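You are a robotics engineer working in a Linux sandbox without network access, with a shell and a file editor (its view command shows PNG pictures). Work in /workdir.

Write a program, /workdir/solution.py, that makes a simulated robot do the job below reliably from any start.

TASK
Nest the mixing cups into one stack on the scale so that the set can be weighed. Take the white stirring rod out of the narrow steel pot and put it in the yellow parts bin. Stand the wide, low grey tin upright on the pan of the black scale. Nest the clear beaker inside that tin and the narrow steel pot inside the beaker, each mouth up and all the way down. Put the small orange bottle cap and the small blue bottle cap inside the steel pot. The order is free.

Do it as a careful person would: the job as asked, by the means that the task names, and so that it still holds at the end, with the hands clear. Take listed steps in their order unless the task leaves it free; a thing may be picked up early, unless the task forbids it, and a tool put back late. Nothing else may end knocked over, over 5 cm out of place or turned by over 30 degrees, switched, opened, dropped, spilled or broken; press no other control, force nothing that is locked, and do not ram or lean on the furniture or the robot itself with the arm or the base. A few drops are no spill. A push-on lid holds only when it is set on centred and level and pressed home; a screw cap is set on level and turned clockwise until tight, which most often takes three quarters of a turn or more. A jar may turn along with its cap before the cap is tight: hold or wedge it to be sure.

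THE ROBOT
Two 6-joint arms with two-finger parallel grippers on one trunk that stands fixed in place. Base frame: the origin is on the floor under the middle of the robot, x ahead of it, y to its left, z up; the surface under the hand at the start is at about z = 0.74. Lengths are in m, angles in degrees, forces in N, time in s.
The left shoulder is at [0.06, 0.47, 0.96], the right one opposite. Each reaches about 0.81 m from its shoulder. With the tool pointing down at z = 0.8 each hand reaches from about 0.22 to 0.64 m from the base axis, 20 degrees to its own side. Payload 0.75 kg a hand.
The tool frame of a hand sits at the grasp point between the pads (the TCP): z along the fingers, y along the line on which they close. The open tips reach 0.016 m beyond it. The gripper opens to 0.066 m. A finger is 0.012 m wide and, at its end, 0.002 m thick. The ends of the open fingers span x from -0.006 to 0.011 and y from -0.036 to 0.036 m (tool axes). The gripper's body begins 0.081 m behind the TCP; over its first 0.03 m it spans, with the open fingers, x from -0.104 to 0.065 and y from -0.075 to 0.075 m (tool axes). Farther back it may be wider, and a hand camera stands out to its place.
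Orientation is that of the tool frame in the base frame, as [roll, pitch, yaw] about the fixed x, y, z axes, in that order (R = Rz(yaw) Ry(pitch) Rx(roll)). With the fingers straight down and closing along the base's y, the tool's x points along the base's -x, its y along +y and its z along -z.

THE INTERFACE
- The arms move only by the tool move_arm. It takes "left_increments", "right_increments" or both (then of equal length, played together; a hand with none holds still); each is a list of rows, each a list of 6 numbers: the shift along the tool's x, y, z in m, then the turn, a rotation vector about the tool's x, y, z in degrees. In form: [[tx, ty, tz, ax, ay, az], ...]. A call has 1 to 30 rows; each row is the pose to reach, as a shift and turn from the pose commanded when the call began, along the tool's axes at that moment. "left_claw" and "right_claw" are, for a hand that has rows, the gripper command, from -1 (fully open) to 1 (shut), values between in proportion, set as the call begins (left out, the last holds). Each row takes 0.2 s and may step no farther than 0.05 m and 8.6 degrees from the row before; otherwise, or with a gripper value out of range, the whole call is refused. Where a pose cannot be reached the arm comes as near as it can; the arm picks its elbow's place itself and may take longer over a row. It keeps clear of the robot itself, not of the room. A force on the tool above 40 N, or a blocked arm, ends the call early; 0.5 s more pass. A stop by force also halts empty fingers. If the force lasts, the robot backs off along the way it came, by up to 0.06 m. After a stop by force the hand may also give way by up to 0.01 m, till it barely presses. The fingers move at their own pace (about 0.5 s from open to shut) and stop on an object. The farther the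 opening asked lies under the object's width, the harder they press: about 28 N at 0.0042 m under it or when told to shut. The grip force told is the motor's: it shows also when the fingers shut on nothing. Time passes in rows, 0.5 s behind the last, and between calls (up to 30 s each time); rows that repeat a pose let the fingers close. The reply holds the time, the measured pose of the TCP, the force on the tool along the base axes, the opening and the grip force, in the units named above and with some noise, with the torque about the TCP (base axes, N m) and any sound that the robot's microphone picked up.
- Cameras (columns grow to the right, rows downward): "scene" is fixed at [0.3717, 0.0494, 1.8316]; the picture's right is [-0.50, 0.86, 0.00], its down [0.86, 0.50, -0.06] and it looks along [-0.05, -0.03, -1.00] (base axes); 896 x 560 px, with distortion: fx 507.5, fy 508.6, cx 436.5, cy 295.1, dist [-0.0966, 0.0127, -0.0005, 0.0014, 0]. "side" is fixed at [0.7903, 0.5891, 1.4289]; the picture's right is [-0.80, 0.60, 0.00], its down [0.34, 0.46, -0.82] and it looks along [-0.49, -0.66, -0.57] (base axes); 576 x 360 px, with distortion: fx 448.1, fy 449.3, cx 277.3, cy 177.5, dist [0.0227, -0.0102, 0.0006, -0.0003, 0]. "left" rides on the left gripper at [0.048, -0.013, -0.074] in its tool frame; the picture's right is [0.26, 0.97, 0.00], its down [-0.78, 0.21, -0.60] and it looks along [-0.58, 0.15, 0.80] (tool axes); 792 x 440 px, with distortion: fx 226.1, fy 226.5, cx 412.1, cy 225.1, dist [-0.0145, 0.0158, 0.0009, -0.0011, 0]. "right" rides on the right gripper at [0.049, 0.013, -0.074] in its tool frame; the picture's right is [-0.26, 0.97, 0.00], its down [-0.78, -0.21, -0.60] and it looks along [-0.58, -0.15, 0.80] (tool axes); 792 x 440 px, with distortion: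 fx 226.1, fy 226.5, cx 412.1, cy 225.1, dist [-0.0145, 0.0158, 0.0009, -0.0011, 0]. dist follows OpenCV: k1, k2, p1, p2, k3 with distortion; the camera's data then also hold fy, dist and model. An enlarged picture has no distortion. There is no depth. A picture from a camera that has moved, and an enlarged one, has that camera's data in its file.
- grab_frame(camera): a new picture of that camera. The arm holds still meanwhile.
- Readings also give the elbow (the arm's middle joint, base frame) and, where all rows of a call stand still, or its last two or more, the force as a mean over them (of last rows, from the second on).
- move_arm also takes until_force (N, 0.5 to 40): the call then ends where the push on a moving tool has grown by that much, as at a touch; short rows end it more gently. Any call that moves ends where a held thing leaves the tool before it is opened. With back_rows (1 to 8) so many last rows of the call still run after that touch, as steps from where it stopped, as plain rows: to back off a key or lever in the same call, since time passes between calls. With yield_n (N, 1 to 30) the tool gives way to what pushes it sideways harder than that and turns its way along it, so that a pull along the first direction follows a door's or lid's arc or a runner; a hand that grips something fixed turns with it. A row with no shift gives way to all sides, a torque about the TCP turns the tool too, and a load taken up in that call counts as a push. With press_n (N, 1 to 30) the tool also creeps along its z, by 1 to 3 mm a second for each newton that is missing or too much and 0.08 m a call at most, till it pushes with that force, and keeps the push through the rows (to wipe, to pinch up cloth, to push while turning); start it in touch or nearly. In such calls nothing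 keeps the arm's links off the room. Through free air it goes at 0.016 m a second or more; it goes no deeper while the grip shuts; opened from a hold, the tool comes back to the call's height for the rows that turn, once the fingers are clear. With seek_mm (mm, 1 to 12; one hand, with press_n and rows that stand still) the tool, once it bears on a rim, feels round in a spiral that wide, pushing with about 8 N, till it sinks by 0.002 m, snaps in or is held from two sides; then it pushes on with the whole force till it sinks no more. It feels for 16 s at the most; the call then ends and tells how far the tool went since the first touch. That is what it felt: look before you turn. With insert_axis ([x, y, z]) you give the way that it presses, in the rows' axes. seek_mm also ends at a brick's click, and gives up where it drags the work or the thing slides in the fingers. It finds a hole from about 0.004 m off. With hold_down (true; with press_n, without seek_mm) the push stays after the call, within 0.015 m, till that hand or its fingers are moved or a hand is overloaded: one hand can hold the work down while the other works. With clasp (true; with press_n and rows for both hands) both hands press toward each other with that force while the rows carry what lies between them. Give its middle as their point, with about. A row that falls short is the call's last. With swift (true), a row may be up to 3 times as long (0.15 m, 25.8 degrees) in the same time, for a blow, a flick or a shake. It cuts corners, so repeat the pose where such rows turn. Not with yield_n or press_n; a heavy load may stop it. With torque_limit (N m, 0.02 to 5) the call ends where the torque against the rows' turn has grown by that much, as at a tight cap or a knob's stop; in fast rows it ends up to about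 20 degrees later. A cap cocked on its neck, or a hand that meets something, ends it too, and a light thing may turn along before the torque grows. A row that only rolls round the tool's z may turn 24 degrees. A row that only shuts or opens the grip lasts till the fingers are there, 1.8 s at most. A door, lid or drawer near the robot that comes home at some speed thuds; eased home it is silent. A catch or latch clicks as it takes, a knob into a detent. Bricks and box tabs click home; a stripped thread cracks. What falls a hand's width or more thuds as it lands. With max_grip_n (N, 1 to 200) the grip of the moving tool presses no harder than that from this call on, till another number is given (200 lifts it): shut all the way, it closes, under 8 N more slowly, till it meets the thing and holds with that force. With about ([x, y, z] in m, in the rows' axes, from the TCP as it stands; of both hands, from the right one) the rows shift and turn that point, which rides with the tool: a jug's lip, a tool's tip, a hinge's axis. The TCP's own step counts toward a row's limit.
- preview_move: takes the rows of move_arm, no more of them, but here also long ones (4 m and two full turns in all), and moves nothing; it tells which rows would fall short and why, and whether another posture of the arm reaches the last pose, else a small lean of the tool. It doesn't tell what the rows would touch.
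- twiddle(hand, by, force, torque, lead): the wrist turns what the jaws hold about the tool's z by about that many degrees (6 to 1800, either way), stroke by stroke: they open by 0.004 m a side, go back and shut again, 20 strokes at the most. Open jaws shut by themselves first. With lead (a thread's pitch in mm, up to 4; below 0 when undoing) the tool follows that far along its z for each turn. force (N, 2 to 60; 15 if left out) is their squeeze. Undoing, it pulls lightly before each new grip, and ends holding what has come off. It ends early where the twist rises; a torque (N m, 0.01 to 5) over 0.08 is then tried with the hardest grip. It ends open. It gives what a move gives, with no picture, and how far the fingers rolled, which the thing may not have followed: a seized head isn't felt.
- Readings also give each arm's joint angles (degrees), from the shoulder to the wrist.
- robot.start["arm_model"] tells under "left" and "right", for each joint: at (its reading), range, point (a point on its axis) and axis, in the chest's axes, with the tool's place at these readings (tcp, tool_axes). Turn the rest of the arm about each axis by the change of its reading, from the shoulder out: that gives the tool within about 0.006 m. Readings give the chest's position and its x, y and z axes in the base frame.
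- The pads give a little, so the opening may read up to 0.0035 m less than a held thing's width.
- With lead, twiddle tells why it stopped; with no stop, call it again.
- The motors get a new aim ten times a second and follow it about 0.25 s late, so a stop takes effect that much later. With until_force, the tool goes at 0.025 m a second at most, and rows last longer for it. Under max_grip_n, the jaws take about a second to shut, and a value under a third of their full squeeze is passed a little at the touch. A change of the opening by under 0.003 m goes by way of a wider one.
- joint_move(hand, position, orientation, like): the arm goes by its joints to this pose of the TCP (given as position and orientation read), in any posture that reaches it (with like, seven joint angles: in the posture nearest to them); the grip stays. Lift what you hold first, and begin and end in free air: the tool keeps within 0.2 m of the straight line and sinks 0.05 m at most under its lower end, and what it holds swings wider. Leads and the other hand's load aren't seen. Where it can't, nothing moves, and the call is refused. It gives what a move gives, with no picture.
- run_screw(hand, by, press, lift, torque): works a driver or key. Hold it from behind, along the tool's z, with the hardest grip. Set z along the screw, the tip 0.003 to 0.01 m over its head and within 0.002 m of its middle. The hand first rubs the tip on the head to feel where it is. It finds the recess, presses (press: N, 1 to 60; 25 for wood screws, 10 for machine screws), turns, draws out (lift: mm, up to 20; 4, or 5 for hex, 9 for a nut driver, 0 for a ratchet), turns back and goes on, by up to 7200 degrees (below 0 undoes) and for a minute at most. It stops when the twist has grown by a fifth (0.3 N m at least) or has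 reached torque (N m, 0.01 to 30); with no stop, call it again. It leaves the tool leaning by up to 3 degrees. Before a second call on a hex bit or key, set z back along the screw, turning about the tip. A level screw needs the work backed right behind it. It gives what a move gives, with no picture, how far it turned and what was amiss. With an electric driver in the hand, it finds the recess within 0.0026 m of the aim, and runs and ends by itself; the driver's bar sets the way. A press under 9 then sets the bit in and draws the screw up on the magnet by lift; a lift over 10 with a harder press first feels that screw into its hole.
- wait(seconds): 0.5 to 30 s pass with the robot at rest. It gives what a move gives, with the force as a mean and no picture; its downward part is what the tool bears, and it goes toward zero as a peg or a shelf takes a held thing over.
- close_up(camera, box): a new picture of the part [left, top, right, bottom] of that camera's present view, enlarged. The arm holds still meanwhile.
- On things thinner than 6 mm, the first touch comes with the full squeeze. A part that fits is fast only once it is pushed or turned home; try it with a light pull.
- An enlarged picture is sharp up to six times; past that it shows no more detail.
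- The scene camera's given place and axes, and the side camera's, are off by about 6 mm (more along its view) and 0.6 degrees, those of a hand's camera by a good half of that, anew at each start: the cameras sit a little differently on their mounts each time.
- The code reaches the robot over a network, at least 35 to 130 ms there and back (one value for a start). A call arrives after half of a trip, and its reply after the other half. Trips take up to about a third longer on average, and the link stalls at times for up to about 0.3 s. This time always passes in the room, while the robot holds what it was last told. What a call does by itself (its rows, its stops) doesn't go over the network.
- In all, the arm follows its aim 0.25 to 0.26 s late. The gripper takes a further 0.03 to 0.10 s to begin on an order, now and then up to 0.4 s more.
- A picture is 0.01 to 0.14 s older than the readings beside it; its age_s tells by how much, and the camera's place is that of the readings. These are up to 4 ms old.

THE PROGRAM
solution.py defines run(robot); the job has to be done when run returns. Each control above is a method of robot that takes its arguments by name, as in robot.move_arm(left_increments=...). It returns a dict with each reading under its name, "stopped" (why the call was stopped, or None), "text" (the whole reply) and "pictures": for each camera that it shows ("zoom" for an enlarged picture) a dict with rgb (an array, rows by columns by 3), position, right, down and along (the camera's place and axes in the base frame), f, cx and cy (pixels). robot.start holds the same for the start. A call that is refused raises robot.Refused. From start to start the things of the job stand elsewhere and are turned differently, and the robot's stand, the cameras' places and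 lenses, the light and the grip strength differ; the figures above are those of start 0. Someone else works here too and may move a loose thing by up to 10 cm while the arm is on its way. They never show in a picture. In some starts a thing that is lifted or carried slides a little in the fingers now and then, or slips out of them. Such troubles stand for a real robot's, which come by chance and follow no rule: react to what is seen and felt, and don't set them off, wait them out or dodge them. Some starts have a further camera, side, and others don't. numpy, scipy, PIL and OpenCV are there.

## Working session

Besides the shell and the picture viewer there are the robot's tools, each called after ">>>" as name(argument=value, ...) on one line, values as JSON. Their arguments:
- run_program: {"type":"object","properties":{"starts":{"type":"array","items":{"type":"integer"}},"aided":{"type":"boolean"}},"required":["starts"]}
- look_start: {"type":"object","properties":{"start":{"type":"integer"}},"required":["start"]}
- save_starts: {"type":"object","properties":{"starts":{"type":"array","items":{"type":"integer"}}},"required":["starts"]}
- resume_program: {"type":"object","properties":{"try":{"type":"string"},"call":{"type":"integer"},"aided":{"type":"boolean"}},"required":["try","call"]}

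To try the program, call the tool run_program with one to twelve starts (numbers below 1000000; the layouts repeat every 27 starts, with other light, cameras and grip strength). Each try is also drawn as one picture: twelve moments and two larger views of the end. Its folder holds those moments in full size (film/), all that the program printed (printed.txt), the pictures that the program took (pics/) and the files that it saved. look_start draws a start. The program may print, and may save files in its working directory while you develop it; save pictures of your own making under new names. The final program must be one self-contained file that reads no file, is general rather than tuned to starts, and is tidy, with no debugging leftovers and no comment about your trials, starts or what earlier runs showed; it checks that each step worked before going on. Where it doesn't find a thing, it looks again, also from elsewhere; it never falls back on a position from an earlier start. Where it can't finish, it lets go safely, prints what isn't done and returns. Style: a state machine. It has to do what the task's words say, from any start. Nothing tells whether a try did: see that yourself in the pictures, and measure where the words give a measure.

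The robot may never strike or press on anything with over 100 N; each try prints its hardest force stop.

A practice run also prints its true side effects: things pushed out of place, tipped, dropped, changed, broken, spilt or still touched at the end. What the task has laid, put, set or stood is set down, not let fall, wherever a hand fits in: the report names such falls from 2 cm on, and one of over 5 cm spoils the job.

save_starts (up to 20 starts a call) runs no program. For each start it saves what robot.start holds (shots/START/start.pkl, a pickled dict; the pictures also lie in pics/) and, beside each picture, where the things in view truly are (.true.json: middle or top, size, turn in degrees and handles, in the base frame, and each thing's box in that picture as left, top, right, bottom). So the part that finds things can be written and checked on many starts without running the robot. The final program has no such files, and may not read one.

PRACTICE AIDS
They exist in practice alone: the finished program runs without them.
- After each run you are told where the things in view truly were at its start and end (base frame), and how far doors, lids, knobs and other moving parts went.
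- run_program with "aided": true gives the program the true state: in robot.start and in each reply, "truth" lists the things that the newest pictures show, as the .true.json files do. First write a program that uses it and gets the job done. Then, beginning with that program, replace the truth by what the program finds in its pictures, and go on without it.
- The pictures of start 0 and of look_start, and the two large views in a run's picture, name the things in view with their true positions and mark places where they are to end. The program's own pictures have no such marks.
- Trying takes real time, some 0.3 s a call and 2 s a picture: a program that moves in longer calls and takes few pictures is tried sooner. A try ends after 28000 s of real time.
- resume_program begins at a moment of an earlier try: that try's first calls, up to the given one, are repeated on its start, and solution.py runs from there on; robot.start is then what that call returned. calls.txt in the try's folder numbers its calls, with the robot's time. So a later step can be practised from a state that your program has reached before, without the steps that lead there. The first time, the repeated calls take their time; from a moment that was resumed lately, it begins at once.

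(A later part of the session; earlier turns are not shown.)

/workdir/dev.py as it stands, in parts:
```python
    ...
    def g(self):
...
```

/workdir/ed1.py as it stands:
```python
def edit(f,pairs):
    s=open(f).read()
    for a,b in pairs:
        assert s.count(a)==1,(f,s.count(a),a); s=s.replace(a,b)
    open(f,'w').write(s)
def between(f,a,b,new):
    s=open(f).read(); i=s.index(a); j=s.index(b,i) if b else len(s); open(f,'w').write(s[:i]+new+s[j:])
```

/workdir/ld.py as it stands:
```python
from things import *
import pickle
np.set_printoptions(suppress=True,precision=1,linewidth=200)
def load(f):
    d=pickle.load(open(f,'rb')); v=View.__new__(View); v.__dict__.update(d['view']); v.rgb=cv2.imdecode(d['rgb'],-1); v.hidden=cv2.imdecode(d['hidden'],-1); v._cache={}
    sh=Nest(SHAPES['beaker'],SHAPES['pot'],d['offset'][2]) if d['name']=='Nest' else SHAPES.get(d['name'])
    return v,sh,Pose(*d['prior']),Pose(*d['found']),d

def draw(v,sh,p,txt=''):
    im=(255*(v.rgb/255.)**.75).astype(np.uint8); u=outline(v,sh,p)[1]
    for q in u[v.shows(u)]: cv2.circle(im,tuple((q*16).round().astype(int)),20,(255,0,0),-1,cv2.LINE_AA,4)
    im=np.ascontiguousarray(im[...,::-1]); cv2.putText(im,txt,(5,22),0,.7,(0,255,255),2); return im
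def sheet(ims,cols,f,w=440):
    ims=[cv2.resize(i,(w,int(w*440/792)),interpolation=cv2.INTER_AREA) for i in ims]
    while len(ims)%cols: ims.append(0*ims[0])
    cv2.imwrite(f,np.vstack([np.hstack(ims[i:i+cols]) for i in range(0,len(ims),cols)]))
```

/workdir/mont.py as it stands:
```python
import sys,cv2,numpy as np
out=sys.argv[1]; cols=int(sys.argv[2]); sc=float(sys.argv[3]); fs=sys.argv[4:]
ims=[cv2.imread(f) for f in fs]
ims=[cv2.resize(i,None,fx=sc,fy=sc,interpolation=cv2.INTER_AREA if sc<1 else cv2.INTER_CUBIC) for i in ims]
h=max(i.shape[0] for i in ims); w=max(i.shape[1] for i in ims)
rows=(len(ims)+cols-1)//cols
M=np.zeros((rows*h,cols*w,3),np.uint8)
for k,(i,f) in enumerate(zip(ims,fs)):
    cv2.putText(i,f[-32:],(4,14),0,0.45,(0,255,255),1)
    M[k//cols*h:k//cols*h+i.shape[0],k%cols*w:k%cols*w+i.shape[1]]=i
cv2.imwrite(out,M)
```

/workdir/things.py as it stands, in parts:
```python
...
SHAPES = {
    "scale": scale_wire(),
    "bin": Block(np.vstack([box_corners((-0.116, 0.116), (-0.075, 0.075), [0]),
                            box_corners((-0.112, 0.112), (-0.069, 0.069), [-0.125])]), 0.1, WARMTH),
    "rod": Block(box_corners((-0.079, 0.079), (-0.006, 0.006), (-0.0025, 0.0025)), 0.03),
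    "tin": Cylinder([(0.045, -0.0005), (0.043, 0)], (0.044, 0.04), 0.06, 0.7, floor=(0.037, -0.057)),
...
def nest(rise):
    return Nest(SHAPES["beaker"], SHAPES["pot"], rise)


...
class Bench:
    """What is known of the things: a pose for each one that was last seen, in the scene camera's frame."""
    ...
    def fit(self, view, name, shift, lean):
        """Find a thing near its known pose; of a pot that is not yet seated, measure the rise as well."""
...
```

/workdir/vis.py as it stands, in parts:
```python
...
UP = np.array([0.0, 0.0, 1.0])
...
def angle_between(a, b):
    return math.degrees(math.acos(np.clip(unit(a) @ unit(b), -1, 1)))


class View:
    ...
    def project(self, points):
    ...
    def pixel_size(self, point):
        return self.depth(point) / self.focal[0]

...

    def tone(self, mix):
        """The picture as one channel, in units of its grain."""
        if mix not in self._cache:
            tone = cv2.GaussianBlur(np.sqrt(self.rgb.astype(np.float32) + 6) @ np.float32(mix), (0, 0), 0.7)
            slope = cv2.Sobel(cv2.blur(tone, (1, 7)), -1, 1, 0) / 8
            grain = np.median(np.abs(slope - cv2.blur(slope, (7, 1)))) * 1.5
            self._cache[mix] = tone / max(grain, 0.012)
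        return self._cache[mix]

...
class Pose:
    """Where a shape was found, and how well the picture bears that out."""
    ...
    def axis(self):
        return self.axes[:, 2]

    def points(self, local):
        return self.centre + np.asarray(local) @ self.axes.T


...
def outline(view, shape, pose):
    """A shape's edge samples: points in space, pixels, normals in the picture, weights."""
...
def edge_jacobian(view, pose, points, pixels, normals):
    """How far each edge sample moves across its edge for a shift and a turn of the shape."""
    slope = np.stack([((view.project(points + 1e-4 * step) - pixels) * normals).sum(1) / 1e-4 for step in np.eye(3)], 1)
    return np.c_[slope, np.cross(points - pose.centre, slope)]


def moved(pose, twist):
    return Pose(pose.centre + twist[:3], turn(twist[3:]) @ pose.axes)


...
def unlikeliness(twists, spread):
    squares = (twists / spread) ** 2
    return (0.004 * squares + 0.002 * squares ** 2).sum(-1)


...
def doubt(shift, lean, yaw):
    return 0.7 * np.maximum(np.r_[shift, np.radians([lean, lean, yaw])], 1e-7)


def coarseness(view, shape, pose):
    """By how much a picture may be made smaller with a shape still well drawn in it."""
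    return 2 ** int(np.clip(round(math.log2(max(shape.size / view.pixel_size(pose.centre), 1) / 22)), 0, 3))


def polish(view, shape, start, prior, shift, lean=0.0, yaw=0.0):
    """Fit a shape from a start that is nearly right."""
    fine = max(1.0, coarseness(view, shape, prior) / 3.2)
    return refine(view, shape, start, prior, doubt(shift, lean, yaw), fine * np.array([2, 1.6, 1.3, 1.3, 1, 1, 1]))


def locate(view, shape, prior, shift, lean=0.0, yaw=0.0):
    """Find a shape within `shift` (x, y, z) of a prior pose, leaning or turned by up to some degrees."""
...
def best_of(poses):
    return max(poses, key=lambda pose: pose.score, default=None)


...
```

```bash
cd /workdir && grep -H "gauge" runs/029*/log.txt runs/028*/log.txt | awk -F: '{if(c[$1]++<3)print}' | cut -c1-120; grep -h "sink.*TRUE" runs/029*/log.txt | wc -l; for r in runs/029*; do echo $r; grep -A14 "==> ('pot'" $r/log.txt | grep "==>" | head -3; done; grep -h "pot" runs/01[2-8]*/printed.txt | head -20 | cut -c1-200
```

```text
runs/029_start54/log.txt:   gauge 18.2 TRUE 19
runs/029_start54/log.txt:   gauge -11.1 TRUE -5
runs/029_start54/log.txt:   gauge -8.0 TRUE -5
runs/029_start55/log.txt:   gauge 22.3 TRUE 21
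runs/029_start55/log.txt:   gauge 17.7 TRUE 16
runs/029_start55/log.txt:   gauge 17.3 TRUE 16
runs/029_start57/log.txt:   gauge 21.4 TRUE 20
runs/029_start57/log.txt:   gauge 13.3 TRUE 13
runs/029_start57/log.txt:   gauge 12.4 TRUE 13
runs/029_start59/log.txt:   gauge 19.7 TRUE 20
runs/029_start59/log.txt:   gauge -7.9 TRUE -6
runs/029_start59/log.txt:   gauge -7.3 TRUE -6
runs/029_start61/log.txt:   gauge 19.0 TRUE 20
runs/029_start61/log.txt:   gauge -10.9 TRUE -4
62
runs/029_start54
  ==> ('pot', 'right', 0, 1) host beaker tilt 20 cost 1.0 [490.8 -65.7 877. ]
runs/029_start55
  ==> ('pot', 'left', 0, -1) host beaker tilt 28 cost 3.0 [497.6  14.3 877. ]
  ==> ('pot', 'left', -15, -1) host beaker tilt 26 cost 3.7 [497.7  14.3 877. ]
  ==> ('pot', 'left', 0, -1) host beaker tilt 28 cost 3.0 [497.   14.5 877. ]
runs/029_start57
  ==> ('pot', 'left', 0, -1) host None tilt 14 cost 0.6 [410. 100. 820.]
  ==> ('pot', 'right', 0, 1) host beaker tilt 34 cost 5.1 [570.8 -28.1 877. ]
runs/029_start59
  ==> ('pot', 'left', 0, -1) host beaker tilt 12 cost 0.6 [471.2  61.8 877. ]
runs/029_start61
  ==> ('pot', 'left', 0, -1) host beaker tilt 26 cost 2.4 [503.5   4.  877. ]
runs/029_start63
release: the pot is not where it was seen
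in tipz 902 Fz 6.1 pot [0.462, 0.019, 0.869] 1 -44.0 bk [0.463, 0.018, 0.809] 0 142.0 rel 186.0
turned tipz 909 Fz -5.8 pot [0.461, 0.02, 0.876] 1 -31.0 bk [0.463, 0.019, 0.809] 0 143.0 rel 174.0
lag 1.4 tipz 880 Fz 4.7 pot [0.462, 0.018, 0.848] 1 -31.0 bk [0.464, 0.017, 0.81] 1 143.0 rel 174.0
lag 1.4 tipz 872 Fz 5.4 pot [0.462, 0.017, 0.84] 1 -31.0 bk [0.464, 0.017, 0.81] 1 143.0 rel 174.0
lag 3.8 tipz 869 Fz 8.5 pot [0.463, 0.018, 0.837] 1 -31.0 bk [0.464, 0.017, 0.81] 1 143.0 rel 174.0
lag 7.2 tipz 866 Fz 10.9 pot [0.464, 0.017, 0.835] 1 -31.0 bk [0.465, 0.016, 0.81] 1 142.0 rel 173.0
open tipz 862 Fz 4.7 pot [0.464, 0.019, 0.834] 1 -31.0 bk [0.465, 0.018, 0.809] 0 142.0 rel 173.0
end tipz 893 Fz -5.7 pot [0.464, 0.019, 0.834] 1 -31.0 bk [0.465, 0.018, 0.809] 0 142.0 rel 173.0
over tipz 885 Fz -3.6 pot [0.464, 0.018, 0.835] 1 -44.0 bk [0.465, 0.017, 0.809] 0 142.0 rel 186.0
lag 2.8 side [ 0.1 -1.3] None tipz 871 Fz 7.0 pot [0.464, 0.018, 0.835] 1 -44.0 bk [0.465, 0.017, 0.809] 0 142.0 rel 186.0
lag 3.9 side [ 1.3 -1.5] None tipz 867 Fz 11.1 pot [0.463, 0.018, 0.833] 1 -44.0 bk [0.465, 0.017, 0.809] 0 142.0 rel 186.0
lag 9.0 side [-0.3  0.5] None tipz 867 Fz 1.5 pot [0.462, 0.02, 0.833] 1 -44.0 bk [0.463, 0.019, 0.809] 0 142.0 rel 186.0
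lag 13.4 side [ 1.1 -0.4] None tipz 866 Fz 12.8 pot [0.463, 0.019, 0.832] 1 -44.0 bk [0.464, 0.018, 0.809] 0 142.0 rel 186.0
lag 16.3 side [ 1.9 -1.4] None tipz 864 Fz 16.7 pot [0.463, 0.018, 0.831] 0 -44.0 bk [0.464, 0.017, 0.809] 0 143.0 rel 187.0
lag 21.2 side [ 1.3 -1.3] None tipz 864 Fz 7.5 pot [0.463, 0.018, 0.83] 0 -44.0 bk [0.464, 0.017, 0.809] 0 142.0 rel 186.0
lag 26.1 side [ 0.9 -0.9] None tipz 864 Fz 10.0 pot [0.463, 0.019, 0.83] 1 -44.0 bk [0.464, 0.018, 0.809] 0 143.0 rel 187.0
lag 30.1 side [ 1.7 -1.6] None tipz 863 Fz 22.6 pot [0.463, 0.018, 0.829] 0 -44.0 bk [0.464, 0.017, 0.809] 0 143.0 rel 187.0
lag 34.6 side [ 0.6 -1. ] fell short tipz 863 Fz 12.6 pot [0.462, 0.019, 0.828] 1 -44.0 bk [0.464, 0.018, 0.809] 0 143.0 rel 187.0
end tipz 900 Fz -8.5 pot [0.458, 0.023, 0.828] 0 -44.0 bk [0.46, 0.022, 0.809] 0 143.0 rel 187.0grep: runs/028*/log.txt: No such file or directory
```

```bash
cd /workdir && grep -B6 -A3 "left the tool" runs/010_start1/printed.txt runs/011_start0/printed.txt | cut -c1-330 | tail -40; grep -H "XX" runs/029*/log.txt | cut -c1-150 | grep -v "beaker is not where\|fingers do not bear\|still stands\|made out in the beaker" | sort | uniq -c
```

```text
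runs/010_start1/printed.txt-lab beaker tilt 38
runs/010_start1/printed.txt-far off [-3.1  3.  -3.2] axis [-0.1 -0.1] sup 0.88 seen 0.95
runs/010_start1/printed.txt-   mv right [ 425. -196.  850.] err [-0.6 -0.1 -0.7] F [9.1, 5.5, -8.3] q [125.6, -3.0, 4.9]
runs/010_start1/printed.txt-near off [ 2.  -3.2  2. ] axis [-0.3  0.2] sup 0.86 seen 0.82
runs/010_start1/printed.txt-   mv right [ 425. -196.  820.] err [-0.2  0.3 -0.3] F [1.8, 1.8, 6.9] q [126.8, -0.8, -1.4]
runs/010_start1/printed.txt-lifted in tool [ -5.  -33.9 -14.5] moved [ 4.   0.6 -2.5] rot [ 1.3 -0.2 -1. ] sup 0.68 seen 0.38 w 0.0043 33.2
runs/010_start1/printed.txt:  !! stopped in row 8 (right hand): the held thing left the tool; the commanded pose is now the measured one | right joints allow a turn about the tool's z of: [170.0, -170.0] stopped in row 8 (right hand): the held thing left the tool; the commanded pose is now the measured one
runs/010_start1/printed.txt:carry stopped in row 8 (right hand): the held thing left the tool; the commanded pose is now the measured one
runs/010_start1/printed.txt-   mv right [496.  44. 913.] err [1.7 0.2 0.2] F [-16.4, -21.1, -2.7] q [58.4, -11.0, 42.6]
runs/010_start1/printed.txt-over in tool [  7.2 -35.2 -12.4] moved [12.2 -1.3  2.1] rot [-8.3  8.4  6.5] sup 0.57 seen 0.54 w 0.0 25.7
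runs/010_start1/printed.txt-dest off [-2.3  3.9 -2.7] axis [ 1.9 -1.2] sup 0.81 seen 0.51
--
runs/011_start0/printed.txt-   mv right [459. -69. 989.] err [ 2.  -1.  -0.3] F [-19.3, -19.2, -8.7] q [48.2, -0.5, 82.7]
runs/011_start0/printed.txt-cap off [ -1.3 -16.2  -5.5] axis [-4.7 -0.7] sup 0.36 seen 1.00
runs/011_start0/printed.txt-   mv right [299.   0. 768.] err [ 1.1 -0.2 -1. ] F [1.0, 3.8, 6.5] q [89.8, 0.0, 38.8]
runs/011_start0/printed.txt-cap off [ 6.6 -4.2 -1.4] axis [-0.7  0.6] sup 0.47 seen 1.00
runs/011_start0/printed.txt-   mv right [299.   0. 747.] err [-0.6 -0.3  0.3] F [0.6, 3.2, 5.3] q [90.5, 0.4, 35.9]
runs/011_start0/printed.txt-cap w 0.0268
runs/011_start0/printed.txt:  !! stopped in row 10 (right hand): the held thing left the tool; the commanded pose is now the measured one | right joints allow a turn about the tool's z of: [170.0, -170.0] heard: thud stopped in row 10 (right hand): the held thing left the tool; the commanded pose is now the measured one
runs/011_start0/printed.txt-capdest off [ 9.  -7.7  8.7] axis [1. 4.] sup 0.31 seen 0.91
runs/011_start0/printed.txt-   mv right [456. -73. 972.] err [0.5 0.5 0.3] F [-10.5, -9.9, -2.0] q [57.7, 5.8, 77.4]
runs/011_start0/printed.txt-   mv right [456. -73. 941.] err [ 0.2 -0.8 -0.7] F [3.1, 3.5, 5.8] q [62.9, 5.8, 72.3]
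      1 runs/029_start54/log.txt:  XX Blocked the left arm stopped: stopped in row 3 (left hand): the force on the tool passed its limit at 40 N (the readings
      1 runs/029_start54/log.txt:  XX Blocked the right arm stopped: fell short
      1 runs/029_start54/log.txt:  XX Blocked the right arm stopped: stopped in row 2 (right hand): the force on the tool passed its limit at 40 N (the readin
      1 runs/029_start54/log.txt:  XX Blocked the right arm stopped: stopped in row 3 (right hand): the force on the tool passed its limit at 41 N (the readin
      1 runs/029_start54/log.txt:  XX Blocked the right arm stopped: stopped in row 3 (right hand): the force on the tool passed its limit at 42 N (the readin
      1 runs/029_start54/log.txt:  XX Blocked the right arm stopped: stopped in row 3 (right hand): the force on the tool passed its limit at 43 N (the readin
      1 runs/029_start54/log.txt:  XX Blocked the right arm stopped: stopped in row 4 (right hand): the force on the tool passed its limit at 40 N (the readin
      1 runs/029_start54/log.txt:  XX Blocked the right arm stopped: stopped in row 6 (right hand): the force on the tool passed its limit at 46 N (the readin
      3 runs/029_start54/log.txt:  XX Setback the tin is not where it was seen
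      1 runs/029_start55/log.txt:  XX Blocked the left arm stopped: stopped in row 3 (left hand): the force on the tool passed its limit at 40 N (the readings
      1 runs/029_start57/log.txt:  XX Setback the tin is not where it was seen
      1 runs/029_start59/log.txt:  XX Blocked the left arm stopped: stopped in row 3 (left hand): the force on the tool passed its limit at 40 N (the readings
      1 runs/029_start59/log.txt:  XX Blocked the left arm stopped: stopped in row 4 (left hand): the force on the tool passed its limit at 48 N (the readings
      1 runs/029_start59/log.txt:  XX Blocked the left arm stopped: stopped in row 5 (left hand): the force on the tool passed its limit at 40 N (the readings
      1 runs/029_start59/log.txt:  XX Blocked the left arm stopped: stopped in row 6 (left hand): the force on the tool passed its limit at 44 N (the readings
      1 runs/029_start59/log.txt:  XX Blocked the right arm does not reach [ 0.5 -0.   0.8]
      1 runs/029_start59/log.txt:  XX Setback the pot is not all the way down
      3 runs/029_start59/log.txt:  XX Setback the tin is not where it was seen
      1 runs/029_start63/log.txt:  XX Blocked the right arm stopped: stopped in row 3 (right hand): the force on the tool passed its limit at 40 N (the readin
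      1 runs/029_start63/log.txt:  XX Setback the beaker sticks in the tin
      2 runs/029_start63/log.txt:  XX Setback the tin is not where it was seen
```

```bash
cd /workdir && ls runs/030_start81/film; cat runs/030_start81/calls.txt | sed -n 203,216p | tr '\n' ';'; ls runs/030_start81/pics | sed -n '/^2[0-9][0-9].*png/p' | head -30 | tr '\n' ' '; grep -h "measure_load" runs/029*/log.txt | awk '{print}' | python -c "
import sys,re,numpy as np
for l in sys.stdin:
    m=re.search(r'measure_load (\w+) off \[(.*?)\] lean \[(.*?)\] sup (\S+)',l); o=np.array(m[2].split(),float); a=np.array(m[3].split(),float)
    if np.linalg.norm(o)>5 or np.linalg.norm(a)>5: print(l.strip())
"
```

```text
00_0s.png
01_22s.png
02_42s.png
03_78s.png
04_100s.png
05_113s.png
06_140s.png
07_173s.png
08_212s.png
09_266s.png
10_329s.png
11_375s.png
203 237.1 s close_up;204 238.6 s move_arm;205 238.7 s close_up;206 240.4 s move_arm;207 241.8 s move_arm;208 243.2 s move_arm;209 243.2 s close_up;210 246.3 s move_arm;211 247.9 s move_arm;212 249.6 s move_arm;213 251.0 s move_arm;214 254.7 s move_arm;215 254.8 s grab_frame;216 255.5 s close_up;202_zoom.png 205_zoom.png 207_zoom.png 214_left.png 218_scene.png 219_zoom.png 220_zoom.png 221_zoom.png 222_zoom.png 223_zoom.png 224_zoom.png 225_zoom.png 226_zoom.png 230_zoom.png 232_zoom.png 237_zoom.png 244_scene.png 245_zoom.png 246_zoom.png 247_zoom.png 248_zoom.png 249_zoom.png 250_zoom.png 251_zoom.png 252_zoom.png 253_zoom.png 254_zoom.png 255_zoom.png 256_zoom.png 259_scene.png L027 #46 measure_load tin off [-1.3  0.3 -0.8] lean [ 4.7 -4.2] sup 0.68 seen 0.50
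L094 #198 measure_load pot off [ 0.6  1.4 -4.8] lean [-3.9 -3.7] sup 0.88 seen 0.51
L027 #50 measure_load tin off [ 1.2  0.4 -3.4] lean [ 3.5 -4. ] sup 0.78 seen 0.50
L029 #54 measure_load tin off [ 1.2  0.9 -4.5] lean [-7.  -5.4] sup 0.61 seen 0.55
L030 #54 measure_load tin off [ 1.3  0.5 -2.3] lean [-8.9 -7.3] sup 0.58 seen 0.55
L066 #161 measure_load tin off [ 4.2  0.6 -3.1] lean [-7.   2.1] sup 0.67 seen 0.59
L067 #161 measure_load tin off [ 4.2 -2.3 -6.2] lean [-15.8   6.9] sup 0.62 seen 0.59
L069 #164 measure_load tin off [ 0.6 -3.6 -5.2] lean [-4.6  5.9] sup 0.60 seen 0.57
L070 #164 measure_load tin off [ 0.9 -2.8 -4.5] lean [-2.9  5.2] sup 0.59 seen 0.57
L050 #84 measure_load beaker off [  4.3  -1.5 -11.8] lean [14.1  7.5] sup 0.63 seen 0.66
```

```bash
cd /workdir && R=runs/030_start81; python mont.py v/a.png 2 0.8 $R/pics/218_scene.png $R/pics/214_left.png $R/film/09_266s.png $(ls $R/pics/*_side.png | sed -n 2p); ls $R/pics | grep -v json | sed -n 60,110p | tr '\n' ' '
```

```text
088_zoom.png 090_scene.png 091_zoom.png 093_right.png 101_scene.png 102_zoom.png 103_zoom.png 104_zoom.png 105_zoom.png 106_zoom.png 107_zoom.png 108_zoom.png 109_zoom.png 110_zoom.png 111_zoom.png 112_zoom.png 114_zoom.png 115_zoom.png 119_scene.png 120_zoom.png 121_zoom.png 128_zoom.png 139_scene.png 141_left.png 148_scene.png 149_zoom.png 150_zoom.png 151_zoom.png 152_zoom.png 153_zoom.png 154_zoom.png 159_zoom.png 161_zoom.png 167_zoom.png 169_zoom.png 171_zoom.png 178_left.png 181_scene.png 182_zoom.png 183_zoom.png 184_zoom.png 185_zoom.png 186_zoom.png 187_zoom.png 188_zoom.png 192_zoom.png 196_zoom.png 202_zoom.png 205_zoom.png 207_zoom.png 214_left.png 
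```

View /workdir/v/a.png

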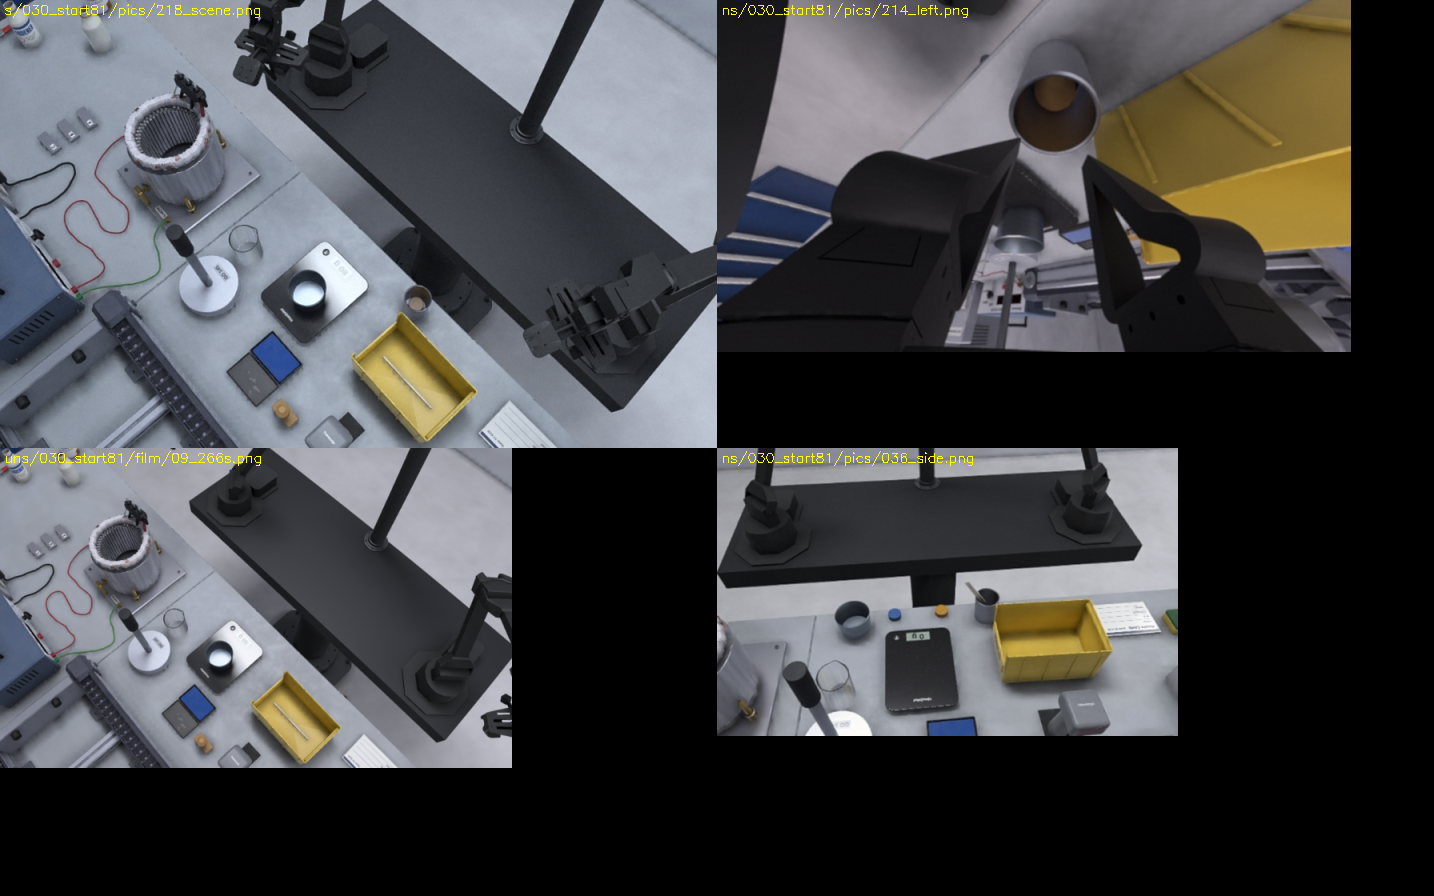

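```bash
cd /workdir && python - <<'EOF'
from ed1 import *
edit('vis.py',[('''    squares = (twists / spread) ** 2
''','''    squares = (twists / np.maximum(spread, 0.001)) ** 2
''')])
EOF
cat > t28.py <<'EOF'
from ld import *
import sys,time
R='runs/030_start90/'
ims=[]
for n,rise,dbt,true in ((107,.02,.01,16),(117,.02,.01,16),(120,.018,.01,16),(123,-.004,.007,-5),(126,-.004,.007,-5),(129,-.004,.007,-11),(137,-.004,.007,-11),(138,-.004,.007,-11)):
    v,sh,prior,found,d=load(R+'L%03d.pkl'%n); shift,lean,_=d['args']
    B=Bench(); B.at['beaker']=prior; B.at['pot']=prior; B.rise,B.rise_doubt=rise,dbt; t=time.time()
    f=B.fit(v,'beaker',shift,lean); print(n,'true',true,'rise %.1f'%(B.rise*1000),(f.centre-prior.centre)*1000,np.degrees(f.axis[:2]),'%.2f'%f.support,'%.1fs'%(time.time()-t))
    print('   ',' '.join('%.0f:%.2f'%(r*1000,max(polish(v,nest(r),Pose(f.centre+dz*UP,f.axes),prior,shift,lean).score for dz in (0,B.rise-r,(B.rise-r)/2))) for r in B.rise+np.arange(-6,7)*.001))
    ims.append(draw(v,nest(B.rise),f,str(n)))
sheet(ims,3,'v/a.png',600)
for n in (71,73,77,79,90,95,97):
    v,sh,prior,found,d=load(R+'L%03d.pkl'%n); f=locate(v,sh,prior,*d['args']); p=polish(v,sh,prior,prior,[.0005]*3,.5)
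    print(n,(f.centre-prior.centre)*1000,np.degrees((f.axis-prior.axis)[:2]),'%.2f'%f.support,'still %.2f'%p.support)
EOF
python t28.py
```

```text
107 true 16 rise 16.0 [-1.3  2.9 -0.9] [ 1.5 -3.2] 0.73 1.4s
    10:0.56 11:0.58 12:0.59 13:0.58 14:0.60 15:0.66 16:0.67 17:0.64 18:0.63 19:0.61 20:0.60 21:0.59 22:0.57
117 true 16 rise 16.0 [0.7 4.8 0.3] [0.8 1.3] 0.73 1.3s
    10:0.63 11:0.63 12:0.63 13:0.65 14:0.68 15:0.69 16:0.70 17:0.70 18:0.70 19:0.67 20:0.67 21:0.66 22:0.65
120 true 16 rise 17.0 [-1.9  1.2  2. ] [-0.1  0.5] 0.83 1.4s
    11:0.68 12:0.72 13:0.75 14:0.77 15:0.79 16:0.79 17:0.80 18:0.80 19:0.79 20:0.79 21:0.78 22:0.78 23:0.77
123 true -5 rise -6.0 [-4.3 -3.1  1.1] [-0.1 -0.6] 0.85 1.4s
    -12:0.66 -11:0.68 -10:0.69 -9:0.70 -8:0.72 -7:0.76 -6:0.80 -5:0.80 -4:0.76 -3:0.76 -2:0.74 -1:0.73 0:0.70
126 true -5 rise -5.0 [-1.1  0.6  0.3] [0.9 0. ] 0.82 1.3s
    -11:0.64 -10:0.65 -9:0.66 -8:0.68 -7:0.71 -6:0.73 -5:0.74 -4:0.72 -3:0.71 -2:0.69 -1:0.68 0:0.67 1:0.66
129 true -11 rise -10.0 [-11.7   0.7   1.2] [ 0.1 -0.2] 0.81 1.4s
    -16:0.62 -15:0.63 -14:0.64 -13:0.66 -12:0.68 -11:0.70 -10:0.71 -9:0.71 -8:0.71 -7:0.70 -6:0.70 -5:0.68 -4:0.66
137 true -11 rise -11.0 [0.3 1.2 3. ] [-0.5 -0.9] 0.70 1.3s
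    -17:0.55 -16:0.58 -15:0.60 -14:0.61 -13:0.64 -12:0.70 -11:0.70 -10:0.67 -9:0.63 -8:0.61 -7:0.62 -6:0.61 -5:0.59
138 true -11 rise -11.0 [-0.  -1.8  1.3] [ 1.5 -1.4] 0.81 1.4s
    -17:0.58 -16:0.59 -15:0.62 -14:0.66 -13:0.70 -12:0.75 -11:0.75 -10:0.73 -9:0.71 -8:0.69 -7:0.69 -6:0.67 -5:0.64
71 [-0.7  0.2 -0.1] [ 0.4 -1.2] 0.68 still 0.72
73 [-1.6  0.5  3.7] [-1.9  0.8] 0.80 still 0.63
77 [-3.   0.4  2.1] [ 3.1 -2.2] 0.82 still 0.90
79 [ 0.4  1.1 -3.3] [ 3.9 -4.2] 0.70 still 0.60
90 [ 3.3  3.5 -2.5] [-3.7 -3.5] 0.81 still 0.27
95 [-0.1  0.8 -0.7] [ 3.4 -2.1] 0.83 still 0.91
97 [ 0.2 -0.4  0.6] [ 1.9 -2. ] 0.84 still 0.84
```

View /workdir/v/a.png

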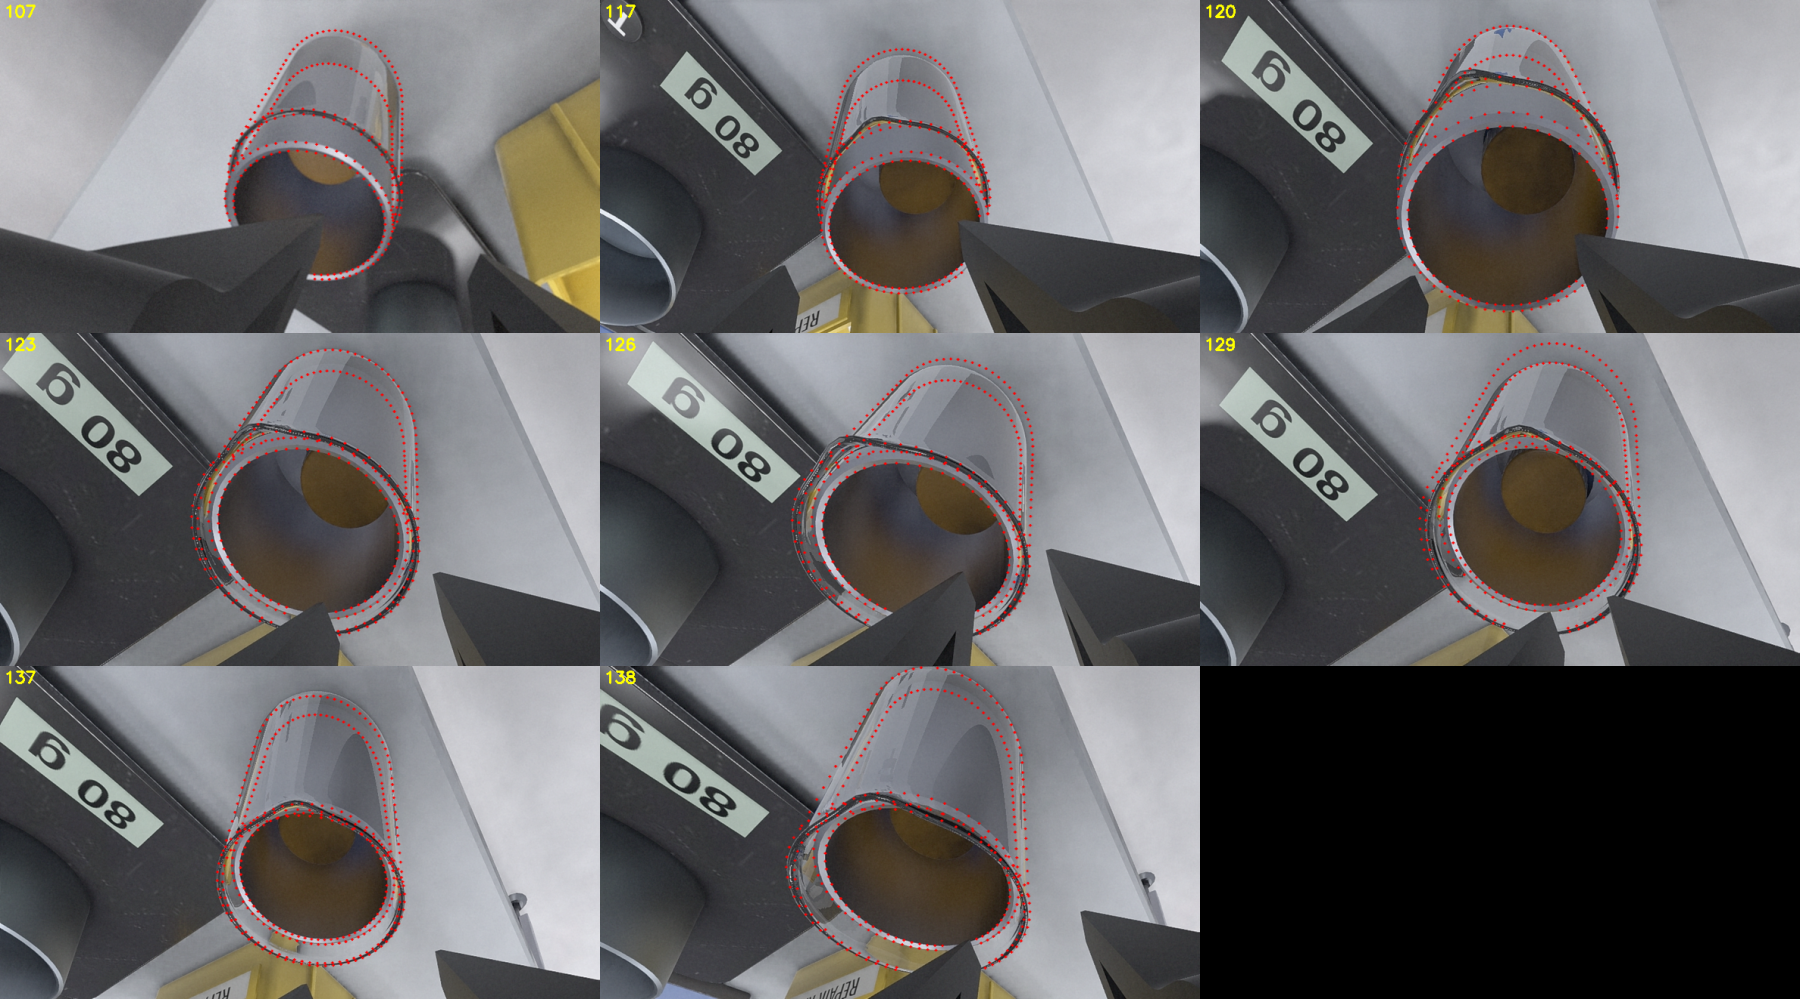

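```bash
cd /workdir && python - <<'EOF'
from ed1 import *
edit('vis.py',[('''    def tone(self, mix):''','''    def hide_loop(self, points, width):
        """Mask a band along a closed line in space."""
        thickness = 1 + int(width / self.pixel_size(points.mean(0)))
        cv2.polylines(self.hidden, [np.clip(self.project(points), -9000, 9000).astype(np.int32)], True, 1, thickness)

    def tone(self, mix):''')])
EOF
cat > t28.py <<'EOF'
from ld import *
R='runs/030_start90/'; ims=[]
for n,c in ((75,(.3426,.0288,.835)),(77,(.3426,.0288,.835)),(79,(.3426,.0288,.835)),(93,(.3556,.0475,.835)),(95,(.3556,.0475,.835)),(97,(.3556,.0475,.835))):
    v,sh,prior,found,d=load(R+'L%03d.pkl'%n)
    v.hide_loop(np.array(c)+SHAPES['beaker'].corners[:24],.006)
    f=locate(v,sh,prior,*d['args']); p=polish(v,sh,prior,prior,[.0005]*3,.5)
    print(n,(f.centre-prior.centre)*1000,np.degrees((f.axis-prior.axis)[:2]),'%.2f %.2f'%(f.support,f.score),'still %.2f %.2f'%(p.support,p.score),'lean',np.degrees(f.axis[:2]))
    im=draw(v,sh,f,str(n)); cv2.drawContours(im,cv2.findContours(v.hidden,cv2.RETR_LIST,cv2.CHAIN_APPROX_NONE)[0],-1,(255,120,0),1); ims.append(im)
sheet(ims,3,'v/a.png',520)
EOF
python t28.py
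```

```text
75 [-0.1 -0.   0.2] [-0.2 -0. ] 0.82 0.54 still 0.82 0.54 lean [-0.3 -0.2]
77 [ 0.5  0.1 -0.3] [0.3 0.1] 0.90 0.54 still 0.90 0.54 lean [ 0.3 -0. ]
79 [-0.2  1.2 -2.1] [ 3.3 -3.5] 0.62 0.41 still 0.60 0.42 lean [ 3.4 -3.8]
93 [ 0.  0. -0.] [-0.1 -0. ] 0.93 0.61 still 0.93 0.61 lean [-0.5 -0.1]
95 [-0.  0. -0.] [-0. -0.] 0.91 0.57 still 0.91 0.57 lean [-0.4 -0.3]
97 [ 0.2 -0.6  0.5] [ 1.7 -2.1] 0.80 0.49 still 0.81 0.51 lean [ 1.6 -2.8]
```

View /workdir/v/a.png

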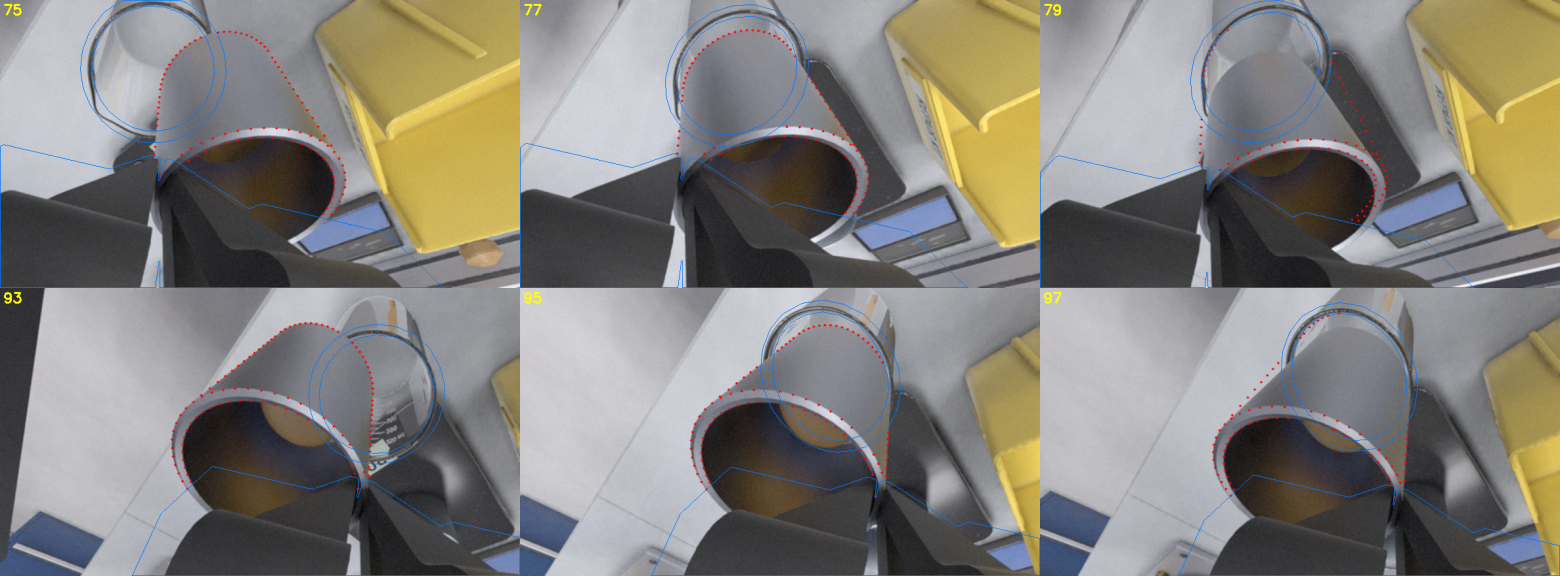

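```bash
cd /workdir && cat > t29.py <<'EOF'
from ld import *
import glob,time,sys,vis
fs=[]
for f in sorted(glob.glob('runs/030*/L*.pkl')+glob.glob('runs/029*/L*.pkl')):
    d=pickle.load(open(f,'rb'))
    if d['who'] in ('measure_load','fit','sight') and d['args'][1]>0 and d['name'] in ('pot','tin','beaker','Nest'): fs.append(f)
rs=np.random.default_rng(1); fs=list(rs.choice(fs,70,replace=False))+['runs/030_start90/L%03d.pkl'%n for n in (77,79,95,97,71)]
def hop(view,shape,prior,shift,lean,yaw,found,rounds,count,scale):
    random=np.random.default_rng(0); spread=doubt(shift,lean,yaw); shrink=coarseness(view,shape,prior)
    points,pixels,normals,weights=outline(view,shape,prior); J=edge_jacobian(view,prior,points,pixels,normals); M=J.T@(J*weights[:,None])/weights.sum()
    root=np.linalg.cholesky(M/shrink**2+np.diag(4/spread**2))
    for r in range(rounds):
        found=best_of([found]+[polish(view,shape,moved(found,t),prior,shift,lean,yaw) for t in scale*random.standard_normal((count,6))@np.linalg.inv(root)])
    return found
def leanhop(view,shape,prior,shift,lean,yaw,found):
    tw=[np.r_[0,0,0,np.radians(r)*np.array([np.cos(a),np.sin(a)]),0] for r in (2,4.5) for a in np.arange(6)*np.pi/3+r]
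    return best_of([found]+[polish(view,shape,moved(found,t),prior,shift,lean,yaw) for t in tw])
rows=[];T=np.zeros(7)
for f in fs:
    v,sh,prior,_,d=load(f); a=d['args']; out=[]
    def tm(i,g):
        t=time.time(); r=g(); T[i]+=time.time()-t; out.append(r); return r
    f0=tm(0,lambda:locate(v,sh,prior,*a))
    tm(1,lambda:best_of([f0,polish(v,sh,prior,prior,*a)]))
    tm(2,lambda:hop(v,sh,prior,*a,f0,2,10,.5)); tm(3,lambda:hop(v,sh,prior,*a,f0,2,10,1.)); f4=tm(4,lambda:leanhop(v,sh,prior,*a,f0))
    tm(5,lambda:hop(v,sh,prior,*a,best_of([f4,out[1]]),1,10,.5))
    b=tm(6,lambda:hop(v,sh,prior,*a,best_of(out),3,20,.8))
    rows.append([[b.score-o.score,np.linalg.norm(o.centre-b.centre)*1000,angle_between(o.axis,b.axis)] for o in out[:6]])
    if rows[-1][0][0]>.02: print(f[5:],d['who'],d['name'],np.round(np.array(rows[-1])[:,0]*100,1),np.array(rows[-1])[0,1:])
r=np.array(rows); print('miss>.02',(r[:,:,0]>.02).sum(0),'lean>2',(r[:,:,2]>2).sum(0),'mm>2',(r[:,:,1]>2).sum(0),'time',np.round(T/len(fs)*100))
EOF
python t29.py
```

```text
029_start63/L144.pkl sight tin [2.5 2.5 0.  0.8 1.6 0. ] [2.4 2.1]
030_start90/L097.pkl measure_load pot [4.9 0.  0.  0.  0.  0. ] [1.  3.4]
029_start61/L050.pkl measure_load beaker [2.4 2.4 0.2 2.4 0.4 0. ] [1.4 4. ]
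029_start61/L109.pkl sight tin [18.4  8.1 18.3 18.4 18.4  5. ] [28.8  8.5]
029_start59/L030.pkl measure_load tin [9.5 9.5 0.  0.8 4.9 0.5] [1.9 1. ]
029_start57/L103.pkl measure_load pot [5.3 0.  5.3 5.3 5.3 0. ] [2.6 4.2]
030_start90/L138.pkl fit Nest [3.1 3.1 2.9 3.1 0.6 0. ] [1.7 2.9]
029_start59/L027.pkl measure_load tin [2.1 2.1 0.  0.  2.1 0. ] [1.4 0.7]
029_start61/L141.pkl sight tin [3.3 3.3 2.8 3.3 0.5 0. ] [1.7 5.2]
030_start90/L071.pkl measure_load pot [2.5 0.5 0.3 0.5 0.5 0. ] [0.5 1.6]
030_start90/L072.pkl measure_load pot [2.2 0.1 0.1 0.  0.1 0.1] [0.5 1.8]
030_start90/L077.pkl measure_load pot [6.2 0.3 6.1 5.1 0.5 0.3] [4.1 3.6]
030_start90/L077.pkl measure_load pot [6.2 0.3 6.1 5.1 0.5 0.3] [4.1 3.6]
030_start90/L095.pkl measure_load pot [4.  0.1 4.  0.6 0.  0. ] [1.1 4. ]
030_start90/L097.pkl measure_load pot [4.9 0.  0.  0.  0.  0. ] [1.  3.4]
030_start90/L071.pkl measure_load pot [2.5 0.5 0.3 0.5 0.5 0. ] [0.5 1.6]
miss>.02 [16  7  7  7  4  1] lean>2 [13  6  8  7  5  3] mm>2 [11  8  7  5  8  3] time [20.  1. 14. 14.  8.  7. 42.]
```

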